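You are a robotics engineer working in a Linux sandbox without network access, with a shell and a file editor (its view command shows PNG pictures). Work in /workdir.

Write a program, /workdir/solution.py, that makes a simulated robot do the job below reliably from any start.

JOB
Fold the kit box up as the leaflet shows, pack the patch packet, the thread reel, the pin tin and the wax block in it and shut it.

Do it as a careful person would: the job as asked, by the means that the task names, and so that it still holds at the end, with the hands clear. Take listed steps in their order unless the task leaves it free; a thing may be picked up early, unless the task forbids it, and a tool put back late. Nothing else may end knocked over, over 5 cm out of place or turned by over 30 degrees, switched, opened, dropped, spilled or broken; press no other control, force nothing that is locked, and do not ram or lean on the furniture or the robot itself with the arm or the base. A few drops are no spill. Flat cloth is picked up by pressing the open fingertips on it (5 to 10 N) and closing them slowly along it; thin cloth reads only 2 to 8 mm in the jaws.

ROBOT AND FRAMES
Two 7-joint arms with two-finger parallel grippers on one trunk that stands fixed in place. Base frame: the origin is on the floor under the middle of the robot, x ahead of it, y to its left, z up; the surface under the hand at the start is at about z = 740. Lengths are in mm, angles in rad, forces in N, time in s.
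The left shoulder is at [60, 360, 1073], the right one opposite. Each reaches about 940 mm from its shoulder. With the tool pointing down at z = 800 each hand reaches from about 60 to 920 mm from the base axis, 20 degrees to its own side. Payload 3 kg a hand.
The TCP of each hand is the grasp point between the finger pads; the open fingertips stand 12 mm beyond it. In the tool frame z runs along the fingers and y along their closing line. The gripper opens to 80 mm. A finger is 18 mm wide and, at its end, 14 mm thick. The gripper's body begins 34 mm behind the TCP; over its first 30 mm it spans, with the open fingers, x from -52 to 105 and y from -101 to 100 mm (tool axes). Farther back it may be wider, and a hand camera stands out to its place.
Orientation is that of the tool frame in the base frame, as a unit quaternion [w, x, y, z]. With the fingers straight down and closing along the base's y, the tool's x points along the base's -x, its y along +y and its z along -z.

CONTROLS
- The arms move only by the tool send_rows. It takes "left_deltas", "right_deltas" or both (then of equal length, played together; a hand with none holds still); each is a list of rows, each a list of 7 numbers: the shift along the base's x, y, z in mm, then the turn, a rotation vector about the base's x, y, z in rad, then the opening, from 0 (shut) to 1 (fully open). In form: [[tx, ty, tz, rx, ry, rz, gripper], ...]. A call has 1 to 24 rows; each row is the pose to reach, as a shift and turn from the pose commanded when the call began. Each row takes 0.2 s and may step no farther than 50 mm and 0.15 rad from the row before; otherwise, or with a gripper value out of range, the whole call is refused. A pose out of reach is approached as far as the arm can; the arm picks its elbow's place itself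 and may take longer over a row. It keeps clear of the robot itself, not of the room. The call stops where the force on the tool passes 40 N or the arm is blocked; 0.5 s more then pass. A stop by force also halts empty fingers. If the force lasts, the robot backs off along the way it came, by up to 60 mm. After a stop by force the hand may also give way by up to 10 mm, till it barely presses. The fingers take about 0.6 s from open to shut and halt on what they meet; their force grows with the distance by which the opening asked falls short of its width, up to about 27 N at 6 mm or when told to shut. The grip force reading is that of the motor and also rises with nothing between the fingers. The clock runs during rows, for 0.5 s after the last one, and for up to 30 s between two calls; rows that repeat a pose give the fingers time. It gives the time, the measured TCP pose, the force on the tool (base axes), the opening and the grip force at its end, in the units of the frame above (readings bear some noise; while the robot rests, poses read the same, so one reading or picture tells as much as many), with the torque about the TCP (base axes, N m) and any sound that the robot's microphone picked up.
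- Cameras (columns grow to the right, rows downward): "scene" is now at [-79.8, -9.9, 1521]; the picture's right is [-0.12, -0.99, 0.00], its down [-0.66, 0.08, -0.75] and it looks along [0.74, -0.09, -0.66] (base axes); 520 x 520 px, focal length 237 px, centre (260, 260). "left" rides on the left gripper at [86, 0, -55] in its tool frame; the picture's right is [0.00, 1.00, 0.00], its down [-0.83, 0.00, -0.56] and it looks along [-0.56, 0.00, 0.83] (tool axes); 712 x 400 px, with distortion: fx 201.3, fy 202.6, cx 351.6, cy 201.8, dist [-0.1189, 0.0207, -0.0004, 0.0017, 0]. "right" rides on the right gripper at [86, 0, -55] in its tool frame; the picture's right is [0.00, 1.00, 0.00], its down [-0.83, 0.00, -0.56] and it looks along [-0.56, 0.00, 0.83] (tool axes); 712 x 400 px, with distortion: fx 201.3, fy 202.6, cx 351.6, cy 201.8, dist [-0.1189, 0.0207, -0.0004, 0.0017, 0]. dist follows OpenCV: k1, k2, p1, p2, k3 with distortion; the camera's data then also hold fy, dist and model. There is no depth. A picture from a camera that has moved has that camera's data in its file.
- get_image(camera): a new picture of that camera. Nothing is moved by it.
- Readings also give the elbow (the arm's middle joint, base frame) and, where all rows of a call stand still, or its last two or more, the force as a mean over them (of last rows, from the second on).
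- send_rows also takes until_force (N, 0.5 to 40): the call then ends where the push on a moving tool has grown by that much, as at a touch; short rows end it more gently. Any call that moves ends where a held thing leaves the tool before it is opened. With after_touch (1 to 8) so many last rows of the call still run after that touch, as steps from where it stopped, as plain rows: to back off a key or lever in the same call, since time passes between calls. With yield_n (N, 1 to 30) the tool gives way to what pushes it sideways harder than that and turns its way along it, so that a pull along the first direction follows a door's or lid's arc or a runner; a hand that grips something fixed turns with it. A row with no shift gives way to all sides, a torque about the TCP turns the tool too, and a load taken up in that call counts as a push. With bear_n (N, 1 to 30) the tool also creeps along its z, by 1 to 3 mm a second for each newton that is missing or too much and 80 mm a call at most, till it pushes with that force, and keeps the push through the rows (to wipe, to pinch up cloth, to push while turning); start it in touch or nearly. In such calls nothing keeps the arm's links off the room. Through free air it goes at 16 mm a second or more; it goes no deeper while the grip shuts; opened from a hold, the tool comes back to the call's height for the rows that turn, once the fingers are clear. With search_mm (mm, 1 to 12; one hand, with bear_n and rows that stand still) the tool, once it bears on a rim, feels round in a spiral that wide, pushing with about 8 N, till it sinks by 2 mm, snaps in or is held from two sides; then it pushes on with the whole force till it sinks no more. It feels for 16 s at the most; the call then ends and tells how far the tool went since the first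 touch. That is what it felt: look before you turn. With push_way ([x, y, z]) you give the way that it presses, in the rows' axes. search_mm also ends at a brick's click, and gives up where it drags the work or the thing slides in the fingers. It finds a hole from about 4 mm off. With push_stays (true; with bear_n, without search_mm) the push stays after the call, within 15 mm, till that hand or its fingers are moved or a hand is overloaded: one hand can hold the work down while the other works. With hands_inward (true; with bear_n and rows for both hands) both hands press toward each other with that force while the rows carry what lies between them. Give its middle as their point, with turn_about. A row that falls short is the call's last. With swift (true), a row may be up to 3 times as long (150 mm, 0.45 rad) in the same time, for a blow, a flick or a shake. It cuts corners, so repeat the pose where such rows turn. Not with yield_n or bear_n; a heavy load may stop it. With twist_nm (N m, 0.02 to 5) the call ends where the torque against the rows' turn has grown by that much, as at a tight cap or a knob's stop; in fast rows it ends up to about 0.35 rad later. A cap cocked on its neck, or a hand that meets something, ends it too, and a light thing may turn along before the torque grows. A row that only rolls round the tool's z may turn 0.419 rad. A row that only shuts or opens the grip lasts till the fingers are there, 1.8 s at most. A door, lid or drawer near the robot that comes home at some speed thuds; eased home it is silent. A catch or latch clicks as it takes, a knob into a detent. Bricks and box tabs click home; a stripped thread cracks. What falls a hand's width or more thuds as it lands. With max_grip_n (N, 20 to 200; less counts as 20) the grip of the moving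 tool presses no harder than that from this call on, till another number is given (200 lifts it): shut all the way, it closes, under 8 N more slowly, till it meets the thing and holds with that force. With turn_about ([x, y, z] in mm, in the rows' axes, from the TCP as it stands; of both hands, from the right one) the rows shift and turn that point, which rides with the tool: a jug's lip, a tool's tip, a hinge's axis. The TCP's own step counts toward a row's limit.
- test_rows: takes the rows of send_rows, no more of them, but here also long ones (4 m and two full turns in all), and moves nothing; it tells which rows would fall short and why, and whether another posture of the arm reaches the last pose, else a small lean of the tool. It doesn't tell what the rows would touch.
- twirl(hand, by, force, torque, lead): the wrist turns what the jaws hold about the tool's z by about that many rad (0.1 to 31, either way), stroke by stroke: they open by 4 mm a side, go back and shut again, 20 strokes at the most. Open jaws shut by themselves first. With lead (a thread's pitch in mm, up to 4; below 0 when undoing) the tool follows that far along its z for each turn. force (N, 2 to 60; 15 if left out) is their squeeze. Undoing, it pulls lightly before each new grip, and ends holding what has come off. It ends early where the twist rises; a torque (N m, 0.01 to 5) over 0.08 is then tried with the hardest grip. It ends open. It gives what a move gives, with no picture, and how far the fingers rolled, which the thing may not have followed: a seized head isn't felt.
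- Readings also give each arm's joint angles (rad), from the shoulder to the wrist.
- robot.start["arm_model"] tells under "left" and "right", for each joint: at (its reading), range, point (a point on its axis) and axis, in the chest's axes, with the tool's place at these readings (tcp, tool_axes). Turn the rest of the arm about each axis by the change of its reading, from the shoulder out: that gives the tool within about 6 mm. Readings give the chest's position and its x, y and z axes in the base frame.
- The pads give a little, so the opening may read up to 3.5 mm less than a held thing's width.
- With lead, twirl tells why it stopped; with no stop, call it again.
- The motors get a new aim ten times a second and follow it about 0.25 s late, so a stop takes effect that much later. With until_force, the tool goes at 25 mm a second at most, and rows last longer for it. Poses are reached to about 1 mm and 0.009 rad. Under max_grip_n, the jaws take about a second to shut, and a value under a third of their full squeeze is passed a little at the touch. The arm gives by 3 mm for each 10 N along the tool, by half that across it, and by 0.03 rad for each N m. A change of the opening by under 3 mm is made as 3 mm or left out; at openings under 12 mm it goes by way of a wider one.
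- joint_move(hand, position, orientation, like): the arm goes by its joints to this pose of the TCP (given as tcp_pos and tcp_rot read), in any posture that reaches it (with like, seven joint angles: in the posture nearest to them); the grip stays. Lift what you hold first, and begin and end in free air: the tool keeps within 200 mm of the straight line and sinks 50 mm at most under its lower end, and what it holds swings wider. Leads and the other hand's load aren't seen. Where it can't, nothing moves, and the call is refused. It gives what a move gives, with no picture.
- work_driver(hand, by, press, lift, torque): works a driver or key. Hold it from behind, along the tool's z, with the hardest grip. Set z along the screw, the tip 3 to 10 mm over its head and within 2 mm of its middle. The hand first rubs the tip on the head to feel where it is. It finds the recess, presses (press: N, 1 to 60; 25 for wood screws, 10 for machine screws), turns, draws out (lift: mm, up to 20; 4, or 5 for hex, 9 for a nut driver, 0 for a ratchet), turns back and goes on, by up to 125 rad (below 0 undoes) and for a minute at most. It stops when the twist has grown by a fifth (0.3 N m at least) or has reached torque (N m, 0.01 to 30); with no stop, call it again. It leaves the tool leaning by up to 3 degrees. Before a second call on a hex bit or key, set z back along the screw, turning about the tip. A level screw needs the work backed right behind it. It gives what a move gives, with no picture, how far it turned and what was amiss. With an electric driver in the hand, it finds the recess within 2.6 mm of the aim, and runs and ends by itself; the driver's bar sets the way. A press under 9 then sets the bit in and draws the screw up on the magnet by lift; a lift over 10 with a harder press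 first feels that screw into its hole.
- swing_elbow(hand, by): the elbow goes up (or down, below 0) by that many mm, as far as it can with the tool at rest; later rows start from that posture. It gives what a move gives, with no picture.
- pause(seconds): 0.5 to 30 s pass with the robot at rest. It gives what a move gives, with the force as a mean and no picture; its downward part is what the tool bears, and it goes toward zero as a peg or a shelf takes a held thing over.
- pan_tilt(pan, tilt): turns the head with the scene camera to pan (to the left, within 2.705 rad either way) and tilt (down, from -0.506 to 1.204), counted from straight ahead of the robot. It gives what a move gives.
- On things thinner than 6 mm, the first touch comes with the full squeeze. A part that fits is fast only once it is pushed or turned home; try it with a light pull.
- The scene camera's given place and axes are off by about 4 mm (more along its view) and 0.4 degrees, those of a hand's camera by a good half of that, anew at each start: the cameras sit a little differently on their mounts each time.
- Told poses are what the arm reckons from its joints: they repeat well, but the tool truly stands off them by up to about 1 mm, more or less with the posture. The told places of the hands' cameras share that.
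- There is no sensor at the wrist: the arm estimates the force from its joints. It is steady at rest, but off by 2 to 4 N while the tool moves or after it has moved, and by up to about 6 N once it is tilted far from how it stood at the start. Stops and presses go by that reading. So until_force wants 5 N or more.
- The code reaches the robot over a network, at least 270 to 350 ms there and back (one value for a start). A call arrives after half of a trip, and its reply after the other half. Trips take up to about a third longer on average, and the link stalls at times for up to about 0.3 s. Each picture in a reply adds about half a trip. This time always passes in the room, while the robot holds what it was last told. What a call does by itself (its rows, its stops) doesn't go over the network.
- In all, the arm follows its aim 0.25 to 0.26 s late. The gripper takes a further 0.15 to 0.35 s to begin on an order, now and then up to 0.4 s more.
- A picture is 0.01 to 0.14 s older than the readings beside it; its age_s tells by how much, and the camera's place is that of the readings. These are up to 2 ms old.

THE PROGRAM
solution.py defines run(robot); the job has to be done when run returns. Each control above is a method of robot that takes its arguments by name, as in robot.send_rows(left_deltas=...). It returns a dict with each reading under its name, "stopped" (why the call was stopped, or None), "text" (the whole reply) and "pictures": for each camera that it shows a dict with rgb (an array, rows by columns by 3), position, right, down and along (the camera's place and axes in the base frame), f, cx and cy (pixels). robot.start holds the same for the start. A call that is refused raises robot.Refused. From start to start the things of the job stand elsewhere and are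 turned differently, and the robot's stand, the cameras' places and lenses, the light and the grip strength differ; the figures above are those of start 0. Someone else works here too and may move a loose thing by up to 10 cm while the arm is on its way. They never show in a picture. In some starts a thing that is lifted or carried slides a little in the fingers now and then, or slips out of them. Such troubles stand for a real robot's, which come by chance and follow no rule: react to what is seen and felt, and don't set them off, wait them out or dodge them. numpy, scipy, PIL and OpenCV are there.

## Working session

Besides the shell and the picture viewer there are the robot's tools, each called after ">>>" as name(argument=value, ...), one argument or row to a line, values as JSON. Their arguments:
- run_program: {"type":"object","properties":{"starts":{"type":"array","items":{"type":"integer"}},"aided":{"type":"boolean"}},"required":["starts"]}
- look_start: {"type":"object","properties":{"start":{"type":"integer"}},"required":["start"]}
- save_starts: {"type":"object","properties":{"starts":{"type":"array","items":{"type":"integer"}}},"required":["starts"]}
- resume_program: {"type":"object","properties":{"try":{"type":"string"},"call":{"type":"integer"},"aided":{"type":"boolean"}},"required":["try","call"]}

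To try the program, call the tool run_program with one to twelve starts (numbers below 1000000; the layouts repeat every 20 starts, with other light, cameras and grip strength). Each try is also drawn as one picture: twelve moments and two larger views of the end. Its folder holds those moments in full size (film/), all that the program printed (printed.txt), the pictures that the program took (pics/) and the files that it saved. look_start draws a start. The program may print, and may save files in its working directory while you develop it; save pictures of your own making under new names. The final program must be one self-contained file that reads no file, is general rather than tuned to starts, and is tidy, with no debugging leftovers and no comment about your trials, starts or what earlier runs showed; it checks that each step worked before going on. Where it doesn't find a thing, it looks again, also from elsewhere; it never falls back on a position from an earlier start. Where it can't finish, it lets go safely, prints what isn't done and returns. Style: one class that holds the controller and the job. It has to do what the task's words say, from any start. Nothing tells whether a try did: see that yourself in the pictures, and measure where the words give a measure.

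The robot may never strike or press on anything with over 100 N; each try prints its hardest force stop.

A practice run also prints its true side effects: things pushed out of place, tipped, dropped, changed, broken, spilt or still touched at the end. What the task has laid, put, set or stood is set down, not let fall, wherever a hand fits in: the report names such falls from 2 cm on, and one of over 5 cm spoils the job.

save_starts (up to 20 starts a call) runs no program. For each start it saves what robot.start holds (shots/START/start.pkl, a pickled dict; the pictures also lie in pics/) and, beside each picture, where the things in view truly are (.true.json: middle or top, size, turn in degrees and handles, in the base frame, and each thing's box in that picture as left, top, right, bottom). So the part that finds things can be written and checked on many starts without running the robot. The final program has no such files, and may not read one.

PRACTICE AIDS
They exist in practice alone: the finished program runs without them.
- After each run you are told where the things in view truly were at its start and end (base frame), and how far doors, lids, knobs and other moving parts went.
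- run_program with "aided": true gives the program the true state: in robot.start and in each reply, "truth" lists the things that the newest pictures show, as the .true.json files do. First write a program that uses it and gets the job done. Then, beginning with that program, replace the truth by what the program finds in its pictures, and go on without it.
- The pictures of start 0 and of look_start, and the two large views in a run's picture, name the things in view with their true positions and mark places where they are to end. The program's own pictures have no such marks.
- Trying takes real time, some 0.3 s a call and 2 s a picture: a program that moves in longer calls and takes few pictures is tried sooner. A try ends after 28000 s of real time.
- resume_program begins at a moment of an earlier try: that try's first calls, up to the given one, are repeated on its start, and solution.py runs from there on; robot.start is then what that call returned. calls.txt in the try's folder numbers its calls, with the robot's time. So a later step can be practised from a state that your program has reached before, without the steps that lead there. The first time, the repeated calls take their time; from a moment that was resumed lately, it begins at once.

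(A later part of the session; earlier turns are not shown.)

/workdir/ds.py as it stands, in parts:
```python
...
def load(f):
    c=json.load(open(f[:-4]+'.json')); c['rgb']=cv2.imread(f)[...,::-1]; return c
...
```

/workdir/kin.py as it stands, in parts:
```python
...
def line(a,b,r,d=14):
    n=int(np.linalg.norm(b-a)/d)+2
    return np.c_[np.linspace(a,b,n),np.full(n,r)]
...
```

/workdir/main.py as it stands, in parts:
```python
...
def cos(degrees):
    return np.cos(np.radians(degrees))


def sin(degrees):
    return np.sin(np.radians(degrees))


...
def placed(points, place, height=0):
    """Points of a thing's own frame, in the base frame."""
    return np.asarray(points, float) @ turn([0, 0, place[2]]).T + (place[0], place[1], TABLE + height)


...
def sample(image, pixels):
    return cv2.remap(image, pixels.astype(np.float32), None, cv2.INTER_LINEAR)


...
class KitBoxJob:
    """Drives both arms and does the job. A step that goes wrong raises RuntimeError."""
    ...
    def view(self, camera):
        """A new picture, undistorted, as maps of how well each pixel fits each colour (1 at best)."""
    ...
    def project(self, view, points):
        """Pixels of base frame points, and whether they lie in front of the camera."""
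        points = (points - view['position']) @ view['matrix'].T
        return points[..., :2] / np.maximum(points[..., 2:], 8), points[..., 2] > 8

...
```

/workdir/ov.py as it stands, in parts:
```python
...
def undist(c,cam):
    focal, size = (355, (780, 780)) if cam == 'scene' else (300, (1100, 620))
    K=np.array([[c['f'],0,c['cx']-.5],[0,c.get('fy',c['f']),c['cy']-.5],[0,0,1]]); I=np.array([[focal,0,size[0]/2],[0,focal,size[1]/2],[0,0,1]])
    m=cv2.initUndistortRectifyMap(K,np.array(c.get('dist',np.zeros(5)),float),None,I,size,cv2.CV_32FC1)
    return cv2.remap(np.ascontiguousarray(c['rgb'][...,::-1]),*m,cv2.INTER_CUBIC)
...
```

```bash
            points += [edge_points(wedge, 8), np.linspace(np.linspace(wedge[0], wedge[3], 25),
                                                          np.linspace(wedge[4], wedge[7], 25), 30).reshape(-1, 3)]
        points = np.vstack(points)
        return points[points[:, 2] > TABLE + 4.5]

    def clearance(self, pose, points):
        """How near the gripper at this pose comes to the points; 25 counts as far."""
        points = (points[np.linalg.norm(points[:, :2] - pose[:2], axis=1) < 260] - pose[:3]) @ tool_axes(pose)
        gaps = [np.linalg.norm(np.maximum(np.maximum(solid.min(0) - points, points - solid.max(0)), 0), axis=1)
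                for solid in hand_solids(pose[6])]
        return np.min(gaps, initial=25)

    def gripping(self, place, grip, height=0, opening=None):
        """The left hand's pose for a grip (azimuth, width, lean, play) on a thing at this place."""
        azimuth, width, lean, play = grip
        return self.at(L, 0, 0, PAD_HEIGHT + height, azimuth, width + 2 * play if opening is None else opening,
                       lean * way(azimuth), PAD, place)

    def choose_grip(self, name, place, upright, points=None):
        """The best grip on a thing, or None. An upright one, across its narrow way, fits into the box."""
        points = self.obstacles(name) if points is None else points
        grips = THINGS[name]['grips']
        best = (-np.inf, None)
        for azimuth, width in grips:
            for lean in (0,) if upright else (0, -15, 15, -30, -42):
                for play in (9, 4):
                    grip = (azimuth, width, lean, play)
                    pose = self.gripping(place, grip)
                    if (upright and width > grips[0][1]) or not self.reaches(L, pose):
                        continue
                    room = self.clearance(pose, points)
                    merit = room + play - abs(lean) / 4 - abs(pose[3] - self.wrist_middle(L, pose)) / 40 - width / 10
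                    if room > (4 if upright else 2) and merit > best[0]:
                        best = (merit, grip)
        return best[1]

    def pick(self, name, upright):
        """Take a thing with the left hand and lift it a little; returns the grip."""
        for _ in range(4):
            before = self.things[name]
            grip = self.choose_grip(name, before, upright)
            if grip is None:
                raise RuntimeError(f'the hand finds no room at the {name}')
            self.rise(L, 130)
            over = self.gripping(before, grip, 85)
            self.fly(L, [self.changed(over, rise=max(0, self.aim[L][2] - over[2]) / 2), over])
            area = (before[0] - 190, before[0] + 190, before[1] - 190, before[1] + 190)
            if not self.find_thing([self.view(L)], name, area):
                self.survey([name])
            place = self.things[name]
            symmetry = THINGS[name]['symmetry']
            place[2] = before[2] + (place[2] - before[2] + symmetry / 2) % symmetry - symmetry / 2
            if np.abs(place - before).max() > 12:
                continue
            self.fly(L, [self.gripping(place, grip, 40 if self.in_box(place) else 28)], 25)
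            near, share = self.fit_thing(self.view(L), name, place)
            if share > 0.4 and np.abs(near - place)[:2].max() < 5:
                break
        else:
            raise RuntimeError(f'the {name} does not lie still')
        floor = 2 * MID if self.in_box(place) else 0
        self.move({L: [self.gripping(place, grip, floor)]}, 5, until_force=10)
        if self.reply['stopped']:
            raise RuntimeError(f'the fingers meet something at the {name}')
        self.gripped[L] = name
        self.set_jaws(L, 0, max_grip_n=20)
        self.check_grip(grip)
        self.move({L: [self.gripping(place, grip, 58 if floor else 34, 0)]}, 12)
        self.check_grip(grip)
        return grip

    def check_grip(self, grip):
        if not -6 < self.reply['left_width'] - grip[1] < 4:
            raise RuntimeError(f'the {self.gripped[L]} is not in the fingers')

    def set_down(self, place, grip, floor=0, slide_to=None):
        """Lower the held thing till it stands, let go and rise."""
        self.check_grip(grip)
        self.move({L: [self.gripping(place, grip, floor + 1, 0)]}, 4, until_force=8)
        self.check_grip(grip)
        height = self.aim[L][2] - self.gripping(place, grip, floor)[2]
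        if height > 14:
            raise RuntimeError(f'the {self.gripped[L]} meets something on its way down')
        if slide_to is not None:
            place = slide_to
            self.move({L: [self.gripping(place, grip, floor + height + 0.5, 0)]}, 4, until_force=8)
        self.things[self.gripped[L]] = np.array(place, float)
        self.move({L: [self.changed(self.aim[L], rise=-1.5)]})
        self.set_jaws(L, grip[1] + 6)
        self.gripped[L] = None
        self.move({L: [self.changed(self.aim[L], rise=55)]}, 12)

    def in_the_way(self, points):
        """Whether any of these points lies where the box or the fingers at work on it will go."""
        blank, margin = (-138, 138, -191, 328), 14
        zones = [(between(self.box, FRONT_STATION, share), blank) for share in np.linspace(0, 1, 14)]
        zones += [(self.box, (0, 185, -65, 65)), (FRONT_STATION, (-195, 195, -150, 65)),
                  (FRONT_STATION, (-5, 40, -285, 0)), (BACK_STATION, (-130, 130, -130, 390))]
        for place, (x0, x1, y0, y1) in zones:
            x, y, _ = local(points, place).T
            if np.any((x > x0 - margin) & (x < x1 + margin) & (y > y0 - margin) & (y < y1 + margin)):
                return True
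        return False

    def parking(self, name, grip):
        """A place near by for the thing, out of the way and easy to take it from."""
        start, points = self.things[name], self.obstacles(name)
        rim = edge_points(THINGS[name]['solid'], 15)
        spots = [(x, y) for x in range(380, 781, 20) for y in range(0, 481, 20)]
        spots.sort(key=lambda spot: np.hypot(*(spot - start[:2])))
        for room in (30, 12):
            for spot in spots:
                for yaw in start[2] + np.array([0, 30, -30, 60, -60, 90, -90]):
                    place = np.array([*spot, yaw])
                    outline = placed(rim, place)
                    cells = ((outline[:, :2] - BENCH[::2]) / 5).astype(int)
                    pose = self.gripping(place, grip)
                    if (sample(self.bare, cells[None]).min() > room and not self.in_the_way(outline)
                            and np.linalg.norm(points[:, None, :2] - outline[::3, :2], axis=2).min() > room + 10
                            and self.reaches(L, pose) and self.clearance(pose, points) > room / 2
                            and self.choose_grip(name, place, True, points)):
                        return place
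        raise RuntimeError(f'there is no room to put the {name} aside')

    def put_aside(self, name):
        grip = self.pick(name, upright=False)
        place = self.parking(name, grip)
        self.move({L: [self.gripping(place, grip, self.aim[L][2] - self.gripping(place, grip)[2], 0)]}, 25, 5)
        self.set_down(place, grip)

    def clear_table(self):
        """Put aside what lies in the way of the folding."""
        for _ in range(4):
            self.survey(THINGS)
            names = [name for name, place in self.things.items()
                     if self.in_the_way(placed(edge_points(THINGS[name]['solid']), place))]
            if not names:
                return
            for name in names:
                if self.choose_grip(name, self.things[name], False):
                    self.put_aside(name)
        raise RuntimeError(f'the {names[0]} stays in the way')

    def pack(self, name):
        """Put a thing into its slot in the box, unless it lies in the box already."""
        self.survey([other for other in THINGS
                     if other == name or other not in self.things or not self.in_box(self.things[other])])
        if self.in_box(self.things[name]):
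            return
        if not self.choose_grip(name, self.things[name], True):
            self.put_aside(name)
        grip = self.pick(name, upright=True)
        x, y, last_y = THINGS[name]['slot']

        def slot(x, y):
            return np.array([*placed((x, y, 0), self.box)[:2], self.box[2] + 270 - grip[0]])

        start = local((*self.things[name][:2], 0), self.box)
        low = 34 if start[1] < -170 or (abs(start[0]) > 250 and start[1] < 0) else 60
        self.move({L: [self.changed(self.aim[L], rise=low - 34), self.gripping(slot(x, -175), grip, low, 0)]}, 25, 5)
        self.check_grip(grip)
        self.look(L)
        self.fly(L, [self.gripping(slot(x, -175), grip, 60, 0), self.gripping(slot(x, y), grip, 60, 0)], 25)
        self.view(L)
        self.set_down(slot(x, y), grip, 2 * MID, slot(x, last_y))
        self.travel(L, self.at(L, 0, 0, 150, 270, 80))
        x, y, _ = self.box
        if not (self.find_thing([self.look(L)], name, (x - 130, x + 130, y - 130, y + 130))
                and self.in_box(self.things[name])):
            raise RuntimeError(f'the {name} is not seen in the box')

    # ---- Ways to fold ----

    def lift_edge(self, hand, panel, spot, azimuth):
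        """Break a flat panel's crease in: bear on its cut edge with a finger's back and swing it up."""
        out, crease, length = EDGES[panel]
        other = OTHER[hand]
        pinning = self.aim[other].copy()
        against = np.array([*(turn([0, 0, self.box[2]])[:2, :2] @ out), 0, 0, 0, 0, 0])

        def edge(angle, bite, z=-0.7):
            return self.at(hand, *(out * (crease + length * cos(angle) + FINGER - bite) + spot),
                           z + length * sin(angle), azimuth)

        self.travel(hand, edge(0, -12, 90), edge(0, -12, 14))
        self.move({hand: [edge(0, -10, 4), edge(0, -8, 1), edge(0, -6)]}, 2)
        swing = [(0, bite) for bite in np.arange(-4.5, 4.6, 1.5)] + [
            (0, 7), (2, 10), (5, 12), (9, 12), (13, 12), (18, 12), (24, 12), (30, 12), (36, 11), (42, 10),
            (48, 8), (54, 7), (60, 6)]
        shares = [max(0, bite - 3) / 2 for _, bite in swing]
        self.move({hand: [edge(angle, bite - share) for (angle, bite), share in zip(swing, shares)],
                   other: [pinning + against * share for share in shares]})
        self.move({hand: [edge(60, bite) for bite in (0, -6, -16, -30, -45)], other: [pinning]})
        self.travel(hand, self.at(hand, *(out * (crease + length + 25) + spot), 130, azimuth))
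        self.check(hand, panel, 26, (0, 60), (12, 60))

    def push_over(self, hand, panel, spot, azimuth, top, seconds=0, lean=(0, 0), face=FINGER):
        """Fold a raised panel far past upright, since it springs back by nearly half."""
        out, crease, length = EDGES[panel]
        radius = length - 8.5

        def finger(distance, z, share=0):
            return self.at(hand, *(out * (crease + distance + face) + spot), z, azimuth, 0, np.multiply(lean, share))

        def pushing(angle, off=0):
            share = np.clip(angle / 60 - 1, 0, 1)
            if angle <= 90:
                return finger(length * cos(angle) + MID * sin(angle) + off,
                              max(5, MID + length * sin(angle) - 9.5), share)
            return finger(radius * cos(angle) + MID * sin(angle), MID + radius * sin(angle) - MID * cos(angle), share)

        first = np.clip(self.fold[panel] - 14, 15, 75)
        self.travel(hand, self.changed(pushing(first, 12), 90), self.changed(pushing(first, 12), rise=9))
        slow = 12 if top > 150 else 3
        self.move({hand: [pushing(first, 7)] + [pushing(angle) for angle in np.arange(top - 18, first, -7)[::-1]]
                   + [pushing(angle) for angle in np.linspace(top - 16, top, slow)]}, 8)
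        if seconds:
            self.robot.pause(seconds=seconds)
        self.move({hand: [pushing(angle) for angle in np.arange(top, 90, -10)]
                   + [finger(25, radius), finger(45, radius), finger(45, 90)]}, 14)
        self.travel(hand, finger(45, 130))

    def slide_box(self, hand, x, y, azimuth, station, play):
        """Slide the box to a station by an upright panel that the hand has pinched."""
        start, first = self.box, self.aim[hand][3]
        poses = []
        for share in np.linspace(0, 1, 12):
            place = between(start, station, share)
            poses.append(self.at(hand, x, y, 23, azimuth, place=place))
            poses[-1][3] = first + place[2] - start[2]
        self.move({hand: poses}, 15, 4)
        self.box = np.array(station, float)
        self.set_jaws(hand, play)
        self.gripped[hand] = None
        self.rise(hand, 130)
        self.look(hand)
        if np.abs(self.box - station)[:2].max() > 30 or abs(wrap(self.box[2] - station[2])) > 8:
            raise RuntimeError('the box has not come along')

    def swing_ear(self, side, end, top):
        """Fold a side's ear at the front (-1) or back (1) end with the flank of the left fingers."""
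        s = SIGN[side]
        flip = 90 - 90 * s + 90 * (end + 1)

        def flank(angle, z=17, off=0):
            along, outward = np.array([-s * sin(angle), end * cos(angle)]), np.array([s * cos(angle), end * sin(angle)])
            held = np.clip(angle, -25, 140)
            half = 9 * cos(angle - held) + FINGER * abs(sin(angle - held))
            pose = self.at(L, *((s * 88, end * EAR_Y) + 44 * along + (MID + half + off) * outward), z,
                           flip + s * end * 60)
            pose[3] += s * end * (held - 60)
            return pose

        first = np.clip(self.fold[f'{side} {"front" if end < 0 else "back"} ear'], -45, 60)
        self.travel(L, flank(first, HOVER, 20))
        self.move({L: [flank(first, off=20)]}, 25)
        self.move({L: [flank(first, off=6)] + [flank(angle) for angle in np.arange(top, first, -7)[::-1]]}, 7)
        self.move({L: [flank(angle) for angle in np.linspace(top, 78, 11)] + [flank(78, off=10), flank(78, 85, 10)]}, 25)

    def nudge_side(self, side):
        """Push a side back upright; folding its ear has drawn it out."""
        s = SIGN[side]

        def beside(gap, z):
            return self.at(L, s * (88 + FINGER + gap), -50, z, 90 - 180 * s)

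        self.fly(L, [beside(25, 85), beside(25, 36), beside(10, 36)], 25)
        self.move({L: [beside(-2.5, 36)] * 2}, 2)
        self.move({L: [beside(15, 36), beside(15, HOVER)]}, 25)

    def lid_pose(self, wall, lid, distance, lean, bite=0):
        """The right hand behind the lid, its tip so far from the lid's crease, at these two angles."""
        crease, length = (FLOOR_Y, MID) + WALL * way(wall), FLAP_Y - LID_Y + MID
        if wall + lid + lean < 90:
            y, z = crease + (length - bite) * way(wall + lid) - (length - distance) * way(90 - lean)
        else:
            y, z = crease + distance * way(wall + lid) + (MID - bite) * way(wall + lid - 90)
        return self.at(R, 0, y, z, 90, 0, (0, lean), TIP_CORNER)

    def press_front(self):
        """Hold the tray down by its front wall, with the left hand leaning out of the lid's way."""
        self.travel(R, self.at(R, 0, 400, 200, 90, 0, (0, 20)))
        self.travel(L, self.at(L, 0, -140, 200, 270))
        self.look(L)
        self.pin(L, 0, -83, 270, 0, (0, -38), z=54, force=14)

    def lid_path(self):
        """The right hand's poses from behind the leaning lid to where it holds the back wall upright."""
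        first = np.clip(self.fold['back wall'] - 15, 15, 70)
        return [self.lid_pose(wall, 0, 130 - 2 * max(0, wall - 70), 45) for wall in np.arange(90, first - 1, -5)[::-1]]

    def stand_lid(self):
        self.travel(R, self.at(R, 0, 330, 170, 90, 0, (0, 30)), self.at(R, 0, 330, 60, 90, 0, (0, 45), TIP_CORNER))
        self.move({R: self.lid_path()}, 20)
        self.move({R: [self.lid_pose(90, 2, 40, 45, 1)]}, 10)

    # ---- The steps ----

    def turn_box(self):
        """Raise the right side and slide the box by it to where both arms reach it."""
        right_works = self.box[2] % 360 > 172 and self.reaches(L, self.at(L, -20, -105, 3, 180))
        hand, end = (R, 1) if right_works else (L, -1)
        if self.fold['right side'] < 12:
            self.set_up(hand, (165, 45 * end, 90 * end), -25, -45 * end, 180)
            self.lift_edge(hand, 'right side', (0, 45 * end), 90 * end)
        self.set_up(hand, (165, 55 * end, 90 * end), -20, -105 * end, 180, 80)
        self.push_over(hand, 'right side', (0, 55 * end), 90 * end, 100)
        self.check(hand, 'right side', 49, (0, 90), (30, 90))

        def astride(share, z=22):
            return self.at(hand, SIDE_X + 16 * share, 55 * end, z, 90 * end, 80 * share)

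        self.fly(hand, [astride(1, 90), astride(1)], 25)
        self.gripped[hand] = 'right side'
        self.move({hand: [astride(share) for share in np.linspace(1, 0, 8)]})
        if not 0.5 < self.set_jaws(hand, 0) < 6:
            raise RuntimeError('the right side is not in the fingers')
        self.rest(OTHER[hand])
        self.slide_box(hand, SIDE_X, 55 * end, 90 * end, FRONT_STATION, 80)
        self.rest(hand)

    def fold_side(self, side):
        panel, s = side + ' side', SIGN[side]
        if self.fold[panel] < 12:
            self.set_up(L, (165 * s, -45, 270), -25 * s, 45, 0)
            self.lift_edge(L, panel, (0, -45), 270)
        self.set_up(L, (145 * s, -55, 270), 0, 105, 0, 80)
        again = self.fold[panel] > 70
        self.push_over(L, panel, (0, -55), 270, 170 if again else 164, 25 if again else 15, (0, -6))
        self.fold.update({side + ' front ear': -36, side + ' back ear': -36})
        self.check(L, panel, 93, (30, 120), (88, 104))

    def fold_ear(self, side, end):
        panel = f'{side} {"front" if end < 0 else "back"} ear'
        if end < 0:
            self.set_up(L, (60 * SIGN[side], -90, 270), 0, 165, 0, 80)
        else:
            self.set_up(L, (60 * SIGN[side], 40, 270), 0, 305, 90, 80, (0, 8))
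        self.swing_ear(side, end, (162 if end < 0 else 165) + (6 if self.fold[panel] > 60 else 0))
        if end < 0:
            self.nudge_side(side)
        self.travel(L, self.at(L, 40 * SIGN[side], -40 if end < 0 else 90, 130, 270))
        self.fold[side + ' side'] = 90
        self.check(L, panel, 88, (-50, 120), (80, 100))

    def fold_front(self):
        """Raise the front wall and roll its top and inner wall over the ears till the tabs click in."""
        x = 18
        self.set_up(L, (x, -220, 0), -55, 95, 180, 80)
        if self.fold['inner wall'] < 12:
            self.lift_edge(L, 'inner wall', (x, 0), 0)

        def rolling(wall, roll):
            total = wall + roll
            top = (-FLOOR_Y, MID) + WALL * way(180 - wall) + 6.7 * way(180 - wall - 0.55 * roll)
            reach = 48.2 if total <= 90 else 38.2 if total <= 180 else np.interp(total, (180, 260), (24.2, 26))
            y, z = top + reach * way(180 - total) + MID * way(270 - total)
            y, z = y - (FINGER if total <= 180 else 0), max(5, z - 10) if total <= 90 else z
            opening = 42 if total < 180 else y + 86.1
            return self.at(L, x, y - opening / 2, z, 0, opening)

        def astride(y, z, opening):
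            return self.at(L, x, y, z, 0, opening)

        stages = [(0, 10), (0, 30), (10, 45), (40, 50), (65, 52), (85, 55), (91, 70), (91, 89), (90, 110),
                  (90, 130), (90, 150), (90, 165), (90, 178)]
        self.travel(L, astride(-235, 90, 42), astride(-235, 14, 42))
        self.move({L: [astride(-230, 5, 42), rolling(*stages[0])]}, 4)
        for a, b in zip(stages, stages[1:]):
            self.move({L: [rolling(*angles) for angles in np.linspace(a, b, 5)[1:]]}, 5)
        heard = self.move({L: [astride(-85, 24, 14), astride(-85, 6, 14)]}, 2)
        for z in (0, -3, -6):
            if heard.count('click') < 2:
                heard += self.move({L: [astride(-85, z, 14)] * 4}, 1)
        self.move({L: [astride(-80, 10, 14), astride(-EAR_Y, 14, 40), astride(-EAR_Y, 14, 40),
                       astride(-EAR_Y, HOVER, 40)]}, 10)
        self.fold.update({'wall top': 78, 'inner wall': 101, 'left front ear': 90, 'right front ear': 90})
        self.travel(L, astride(-150, 130, 40))
        self.check(L, 'front wall', 90, (0, 110), (82, 98))
        if 'click' not in heard:
            raise RuntimeError('the tabs have not clicked in')

    def draw_box_on(self):
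        """Slide the box by its front wall to where both arms reach its lid."""
        self.rest(R)
        self.travel(L, self.at(L, 0, -EAR_Y, 130, 0, 40))
        self.look(L)
        self.fly(L, [self.at(L, 0, -EAR_Y, z, 0, 40) for z in (80, 22)], 20)
        self.gripped[L] = 'front wall'
        if not 5 < self.set_jaws(L, 0) < 14:
            raise RuntimeError('the front wall is not in the fingers')
        self.slide_box(L, 0, -EAR_Y, 0, BACK_STATION, 40)

    def fold_wing(self, side):
        panel, s = side + ' lid wing', SIGN[side]
        if self.fold[panel] < 12:
            self.set_up(L, (151 * s, 200, 270), -30 * s, 288, 90 + 90 * s, 0, (-12 if s > 0 else 4, 0))
            self.lift_edge(L, panel, (0, 200), 270)
        self.set_up(L, (140 * s, 202, 270), 0, 308, 90, 80, (0, 10))
        self.push_over(L, panel, (0, 202), 270, 176, 12 if self.fold[panel] > 70 else 3, (0, -10))
        self.check(L, panel, 96, (20, 130), (88, 115))

    def fold_flap(self):
        """Crease the flap to short of square, so that it will spring against the inner wall and hold."""
        pin = (20, 165, 270, 0, (0, -15))
        if self.fold['lid flap'] < 12:
            self.set_up(R, (-30, 355, 180), *pin)
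            self.lift_edge(R, 'lid flap', (-30, 0), 180)
        self.set_up(R, (0, 350, 90), *pin)
        top = 142 + (2 * (72 - self.fold['lid flap']) if self.fold['lid flap'] > 55 else 0)
        self.push_over(R, 'lid flap', (0, 0), 90, top, 0, (0, 10), face=9)
        self.check(R, 'lid flap', 72, (20, 110), (66, 100))

    def fold_back_wall(self):
        """Raise the lid by its left wing, then stand the back wall upright; it stays leaning back."""
        def on_wing(angle, opening=0, off=0):
            y, z = (FLOOR_Y, MID) + 140 * way(angle) + 21 * way(angle + 90) + off * way(angle + 52)
            return self.at(R, -LID_X, y, z, 90, opening, (0, 38 - angle))

        self.rise(L)
        self.press_front()
        if self.fold['back wall'] < 15:
            self.fly(R, [on_wing(0, 30, 110), on_wing(0, 30, 40)])
            self.move({R: [on_wing(0, 30)]}, 10)
            self.gripped[R] = 'left lid wing'
            if not 0.5 < self.set_jaws(R, 0) < 6:
                raise RuntimeError('the wing is not in the fingers')
            self.move({R: [on_wing(angle) for angle in np.linspace(3, 60, 16)]}, 12)
            self.move({R: [on_wing(angle) for angle in np.linspace(55, 28, 6)]}, 20)
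            self.set_jaws(R, 30)
            self.gripped[R] = None
            self.move({R: [on_wing(28, 30, 90)]}, 20)
            self.fold['back wall'] = 27
        self.stand_lid()
        self.robot.pause(seconds=10)
        self.move({R: self.lid_path()[::-1] + [self.at(R, 0, 330, 60, 90, 0, (0, 45), TIP_CORNER)]}, 20)
        self.travel(R, self.at(R, 0, 400, 200, 90, 0, (0, 20)))
        self.travel(L, self.at(L, -110, 40, 170, 270))
        self.check(L, 'back wall', 50, (0, 90), (30, 90))

    def shut(self):
        """Swing the lid down, tuck its flap in behind the inner wall and press it home."""
        def closing(lid, bite=1):
            return self.lid_pose(90, lid, 38, np.interp(lid, (0, 40, 65, 90), (45, 45, 25, 0)), bite)

        def tucking(y, z):
            return self.at(L, 0, y, z, 270, 0, (0, -38), TIP_CORNER)

        self.press_front()
        self.stand_lid()
        self.move({R: [closing(lid) for lid in (*range(5, 61, 5), 63, 65)]}, 4)
        self.pins[L] = None
        self.move({L: [tucking(-76, 65), tucking(-110, 65), tucking(-110, 93)]}, 5)
        for y, z, bite in ((-92, 93, 1), (-84, 92, 2), (-76, 90, 3), (-68, 87, 3.5), (-64, 83, 4),
                           (-64, 75, 5.5), (-66, 67, 7.5)):
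            self.move({L: [tucking(y, z)], R: [closing(65, bite)]}, 3)
        self.move({R: [closing(75, 4)]}, 2)
        self.move({L: [tucking(-76, 70), tucking(-110, 77), tucking(-140, 110)]}, 5)
        for lid, bite in ((80, 4), (85, 4), (90, 3), (90, 6)):
            self.move({R: [closing(lid, bite)]}, 2)
        self.move({R: [closing(90, -3), closing(90, -20)]}, 2)
        self.rest(R)
        self.robot.pause(seconds=5)
        self.fold.update({'back wall': 89, 'lid flap': 87})
        self.travel(L, self.at(L, 0, -190, 130, 270))
        self.check(L, 'lid', 92, (0, 96), (86, 100))

    # ---- The job ----

    def let_go(self):
        """Set down or release what the hands hold, and lift them clear."""
        for hand in (L, R):
            if self.gripped[hand] in THINGS and self.reply[hand + '_width'] > 20:
                self.move({hand: [self.changed(self.aim[hand], PAD_HEIGHT - 6)]}, 4, until_force=8)
            if self.gripped[hand]:
                self.set_jaws(hand, min(80, self.reply[hand + '_width'] + (8 if self.gripped[hand] in THINGS else 30)))
                self.gripped[hand] = None
            self.move({hand: [self.changed(self.aim[hand], rise=20)]}, 4, until_force=25)
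            self.pins[hand] = None
            self.rise(hand, 130)

    def attempt(self, step, *arguments, tries=3):
        for _ in range(tries):
            try:
                step(*arguments)
                return True
            except (RuntimeError, self.robot.Refused) as trouble:
                print(f'{step.__name__} {" ".join(map(str, arguments))}: {trouble}')
                try:
                    self.let_go()
                except (RuntimeError, self.robot.Refused) as trouble:
                    print(f'letting go: {trouble}')
        return False

    def steps(self):
        return [
            ('find the box', self.find_box),
            ('set up the right camera', self.calibrate, R),
            ('set up the left camera', self.calibrate, L),
            ('clear the table', self.clear_table),
            ('turn the box', self.turn_box),
            *((f'fold the {side} side', self.fold_side, side) for side in (L, R)),
            *((f'fold the {side} front ear', self.fold_ear, side, -1) for side in (L, R)),
            ('fold the front wall', self.fold_front),
            ('draw the box on', self.draw_box_on),
            *((f'fold the {side} back ear', self.fold_ear, side, 1) for side in (R, L)),
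            *((f'fold the {side} wing', self.fold_wing, side) for side in (L, R)),
            ('fold the flap', self.fold_flap),
            ('fold the back wall', self.fold_back_wall),
            *((f'pack the {name}', self.pack, name) for name in THINGS),
            ('shut the lid', self.shut)]

    def run(self):
        steps = self.steps()
        while steps and self.attempt(*steps[0][1:]):
            steps.pop(0)
        for hand in (R, L):
            self.attempt(self.rest, hand, tries=2)
        print('Not done: ' + ', '.join(step[0] for step in steps) if steps else 'The box is packed and shut.')


def run(robot):
    KitBoxJob(robot).run()
E
cat > tv.py <<'E'
"""offline vision test on the saved starts"""
import sys,pickle,time,numpy as np,cv2,ov
from main import *
from col import truth
np.set_printoptions(precision=1,suppress=True,linewidth=200)
class Rb:
    def __init__(s,d): s.start=d
    def get_image(s,camera): return s.start
    def pan_tilt(s,**k): pass
class J(KitBoxJob):
    def rest(s,h): pass
    def search(s,*a,**k): r=super().search(*a,**k); s.match=r[1]; return r
    def fit(s,*a,**k): r=super().fit(*a,**k); s.share=r[1]; return r
ims=[]
for s in range(20):
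    d=pickle.load(open(f'shots/{s}/start.pkl','rb')); T=truth(s); j=J(Rb(d)); t0=time.time()
    tp=lambda n:np.array([*T[n]['centre'][:2],T[n]['yaw']])
    def err(p,n,sym=360): e=p-tp(n); e[2]=(e[2]+sym/2)%sym-sym/2; return e
    try: j.find_box(); o=f'{s:2d} box{err(j.box,"kit box").round()}{j.share:.2f} '; v=j.look(L)
    except RuntimeError as e: print(s,e,j.share); continue
    o+=f'L{err(j.box,"kit box").round()}{j.share:.2f} '; j.map_table([v]); o+=f'leaf {j.leaflet} {j.match:.2f} '
    for n in THINGS:
        ok=j.find_thing([v],n,BENCH); o+=f'{n[:3]}{err(j.things[n],n,THINGS[n]["symmetry"]).round() if ok else "-"}{j.match:.1f}/{j.share:.1f} '
    print(' '.join(o.replace('. ',' ').replace('.]',']').replace('[ ','[').split()),'%.1fs'%(time.time()-t0))
    im=ov.undist(d['pictures'][L],L); ov.wire(im,v,[placed(THINGS[n]['solid'],p) for n,p in j.things.items()])
    for w in j.leaflet_solids(): ov.wire(im,v,[w[[0,1,2,3,4,5,6,7]],w[[0,4,7,3,0,4,7,3]]],(0,0,255))
    ims.append(cv2.resize(im[::-1,::-1][60:560,150:990],None,fx=.47,fy=.47,interpolation=cv2.INTER_AREA))
while len(ims)%4: ims.append(ims[0]*0)
cv2.imwrite('v/a.png',np.vstack([np.hstack(ims[i:i+4]) for i in range(0,len(ims),4)]))
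E
python3 tv.py
```

```text
0 box[5 6 0]1.00 L[-2 -6 -0]0.90 leaf [784 -280 4] 0.37 pat[-1 -5 0]0.8/0.7 thr[-2 -4 7]0.8/1.0 pin[-3 -3 -0]0.9/0.6 wax-0.2/0.0 0.9s
1 box[1 -8 0]1.00 L[-2 0 -0]0.95 leaf [844 -228 0] 0.41 pat[-2 -1 1]0.7/0.7 thr[-0 1 -9]0.8/1.0 pin[-2 1 -1]0.8/1.0 wax-0.2/0.0 0.8s
2 box[-0 3 0]0.93 L[1 -1 -0]0.99 leaf [904 -360 4] 0.38 pat[1 -2 2]0.6/0.5 thr[-1 -3 -1]0.5/0.6 pin[-1 0 -1]0.8/1.0 wax[-1 -1 -27]0.8/0.5 0.8s
3 box[-8 -7 1]1.00 L[2 -3 1]0.96 leaf [828 -304 -4] 0.40 pat[2 -2 -0]0.8/0.8 thr[1 -3 -9]0.7/1.0 pin[-1 -1 -1]0.7/1.0 wax[1 -2 0]0.8/0.9 0.9s
4 box[7 -2 0]1.00 L[4 2 0]0.99 leaf [792 -116 0] 0.46 pat[4 -3 0]0.8/0.8 thr[5 -0 5]0.6/1.0 pin-0.3/0.0 wax[-0 -1 17]0.8/0.7 0.8s
5 box[3 9 -0]1.00 L[6 0 0]0.94 leaf [836 -124 0] 0.26 pat[7 1 -1]0.7/0.7 thr[5 -0 7]0.8/1.0 pin[5 0 0]0.7/1.0 wax[4 1 -2]0.8/0.9 0.8s
6 box[3 7 -0]1.00 L[-4 -0 0]0.92 leaf [792 -272 2] 0.29 pat[-1 -1 2]0.7/0.5 thr[-3 -1 -6]0.5/0.8 pin[-6 1 -0]0.8/1.0 wax[-5 1 -16]0.8/0.5 0.8s
7 box[13 -4 0]1.00 L[2 3 0]0.94 leaf [744 -360 2] 0.43 pat[2 0 1]0.7/0.7 thr[1 2 4]0.8/1.0 pin[-2 4 0]0.8/1.0 wax-0.8/0.4 0.8s
8 box[-1 3 -0]0.93 L[-0 -3 -1]0.89 leaf [780 -336 2] 0.40 pat[0 -1 -1]0.7/0.6 thr[-3 -1 -1]0.9/0.8 pin[-2 -1 0]0.5/0.8 wax[-2 0 -3]0.8/1.0 0.8s
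9 box[-8 -1 1]1.00 L[1 -2 0]0.86 leaf [820 -224 -2] 0.28 pat[3 1 1]0.7/0.8 thr[0 0 -5]0.8/1.0 pin[-1 1 -2]0.8/0.8 wax[-4 0 -21]0.8/0.6 0.8s
10 box[-1 2 -0]1.00 L[-2 7 0]0.99 leaf [792 -44 0] 0.28 pat[-2 7 -0]0.7/0.6 thr[-3 5 0]0.7/0.9 pin[-5 5 -0]0.7/1.0 wax[-5 5 25]0.8/0.6 0.8s
11 box[0 3 0]1.00 L[4 -1 1]0.78 leaf [868 -136 4] 0.26 pat[4 -1 3]0.7/0.5 thr[ 1 -1 -10]0.4/0.6 pin[2 -0 -1]0.8/1.0 wax[3 -1 -4]0.8/1.0 0.8s
12 box[4 -9 -0]1.00 L[2 2 -0]0.97 leaf [824 -320 -4] 0.35 pat[-0 -1 2]0.7/0.6 thr[1 1 -2]0.7/1.0 pin[-3 0 1]0.9/1.0 wax[0 1 18]0.8/0.5 0.8s
13 box[3 -4 0]0.99 L[-4 -2 0]0.94 leaf [780 -264 0] 0.44 pat[-6 -2 2]0.7/0.5 thr[-6 -1 -7]0.8/1.0 pin[-7 -0 1]0.8/0.9 wax[-5 -0 -2]0.8/0.7 0.8s
14 box[8 -4 -1]1.00 L[2 4 -0]0.90 leaf [848 -208 0] 0.47 pat[2 0 -0]0.8/0.7 thr[1 -1 4]0.6/0.7 pin[6 3 -0]0.4/1.0 wax[-0 6 10]0.8/0.7 0.8s
15 box[2 -6 -0]0.99 L[-2 1 0]0.97 leaf [792 -104 0] 0.43 pat[-1 -3 1]0.5/0.7 thr[-0 1 4]0.8/1.0 pin[-1 2 -0]0.8/1.0 wax[-2 3 -27]0.8/0.6 0.8s
16 box[-4 -4 0]1.00 L[-4 -2 0]0.95 leaf [776 -192 2] 0.43 pat[-3 -3 0]0.7/0.6 thr[-5 -4 10]0.5/0.5 pin[-3 -2 -1]0.8/1.0 wax[-3 -2 -26]0.7/0.4 0.9s
17 box[3 -7 -0]1.00 L[0 5 -1]0.99 leaf [800 -348 2] 0.41 pat[0 2 -0]0.6/0.7 thr[-0 3 -2]0.6/0.6 pin[-5 7 0]0.8/1.0 wax[-2 5 7]0.8/0.7 0.8s
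18 box[3 -0 -0]1.00 L[-0 5 0]1.00 leaf [760 -188 -4] 0.28 pat[-1 1 1]0.7/0.6 thr[-1 4 -8]0.6/1.0 pin[-5 4 -0]0.8/1.0 wax[-3 3 19]0.8/0.7 0.7s
19 box[7 1 1]1.00 L[1 -2 -0]0.95 leaf [792 -304 -2] 0.43 pat[4 -3 1]0.7/0.7 thr[3 -2 -6]0.8/1.0 pin[-0 -2 0]0.8/1.0 wax[0 0 26]0.8/0.5 0.8s
```

View /workdir/v/a.png

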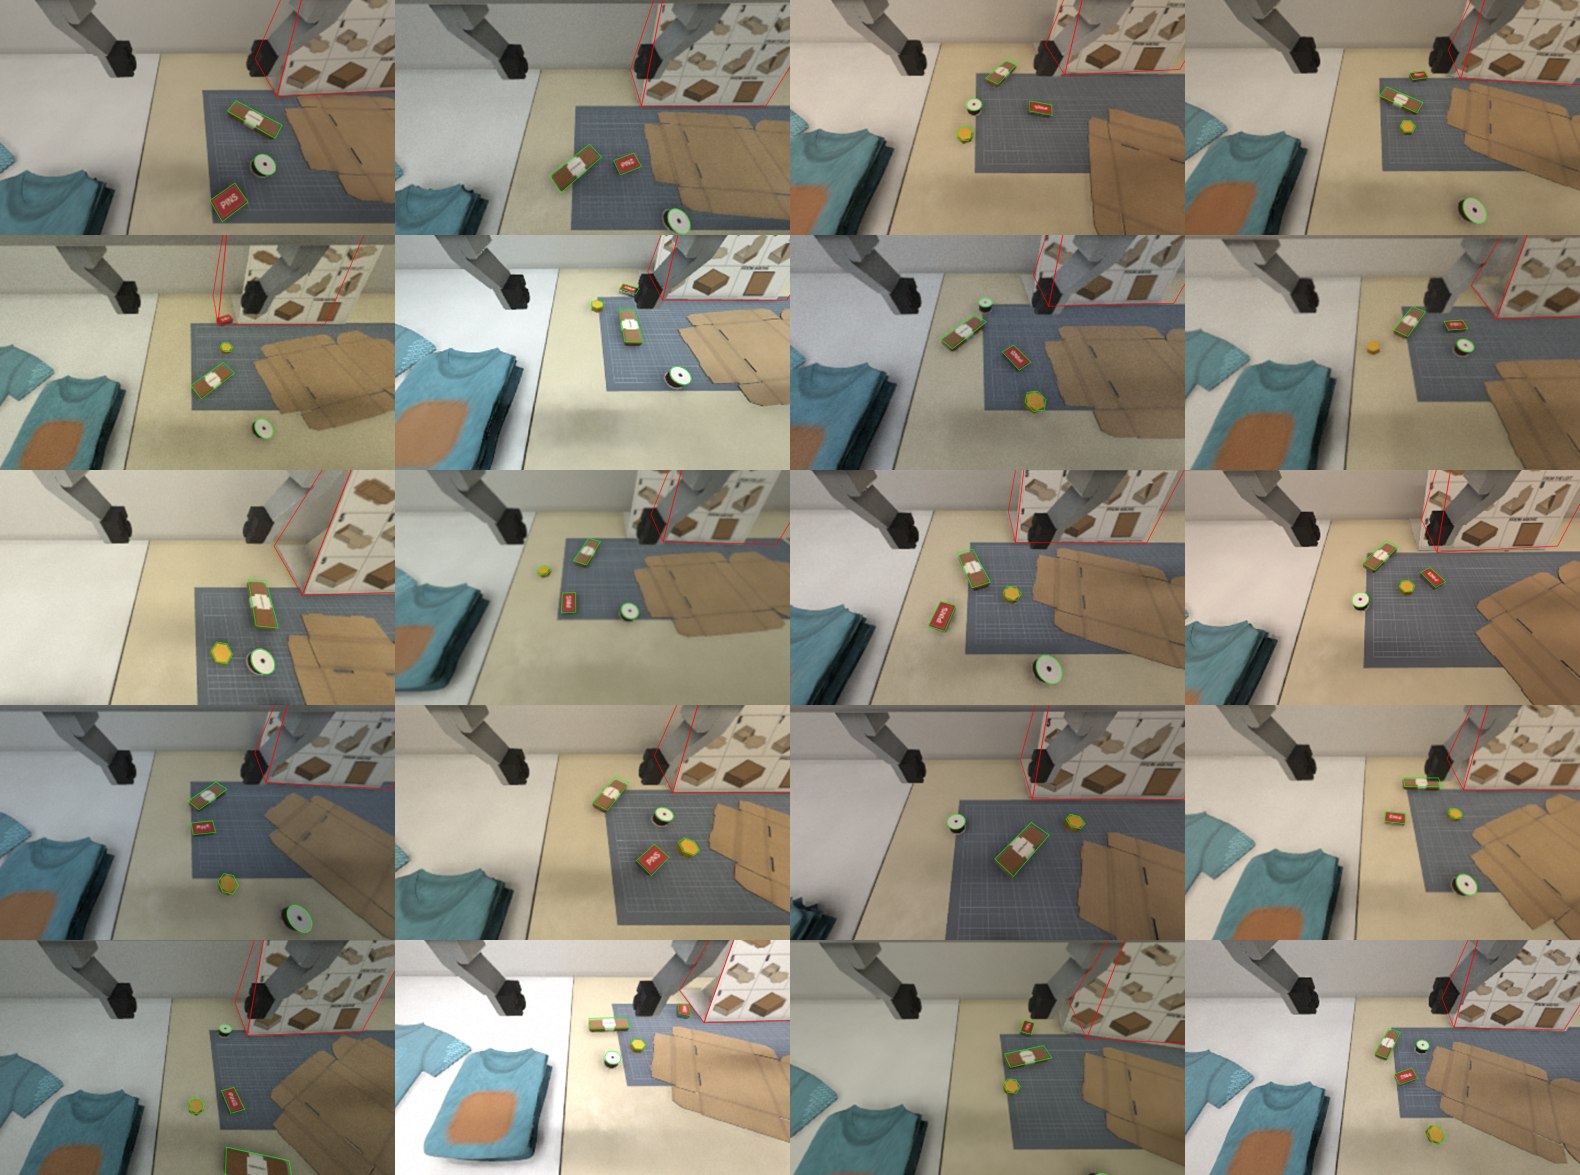

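```bash
cd /workdir && python3 - <<'E'
import pickle,cv2,numpy as np,ov,ds
from main import *
ims=[]
for s,cam,place in ((10,'left',(798,-48,2)),(10,'right',(798,-48,2)),(8,'left',(777,-337,1)),(8,'right',(777,-337,1))):
    d=pickle.load(open(f'shots/{s}/start.pkl','rb')); j=KitBoxJob(ds.Rb(d)); j.card_colour[cam]=np.zeros(3); v=j.view(cam); im=ov.undist(d['pictures'][cam],cam)
    y,u=np.meshgrid(np.arange(250,-250,-.75),np.arange(320,-30,-.75))
    P=placed(np.dstack([u*sin(27),y,u*cos(27)]),place); o=cv2.convertScaleAbs(sample(im,j.project(v,P)[0]),alpha=1.3)
    for Y in range(-200,201,50): cv2.line(o,(int((250-Y)/.75),0),(int((250-Y)/.75),470),(255,0,0),1); cv2.putText(o,str(Y),(int((250-Y)/.75)+2,12),0,.4,(255,0,0))
    for U in range(0,301,50): cv2.line(o,(0,int((320-U)/.75)),(670,int((320-U)/.75)),(255,0,0),1); cv2.putText(o,str(U),(2,int((320-U)/.75)-2),0,.4,(255,0,0))
    ims.append(o)
cv2.imwrite('v/a.png',np.vstack([np.hstack(ims[i:i+2]) for i in (0,2)]))
E
```

```text
(no output)
```

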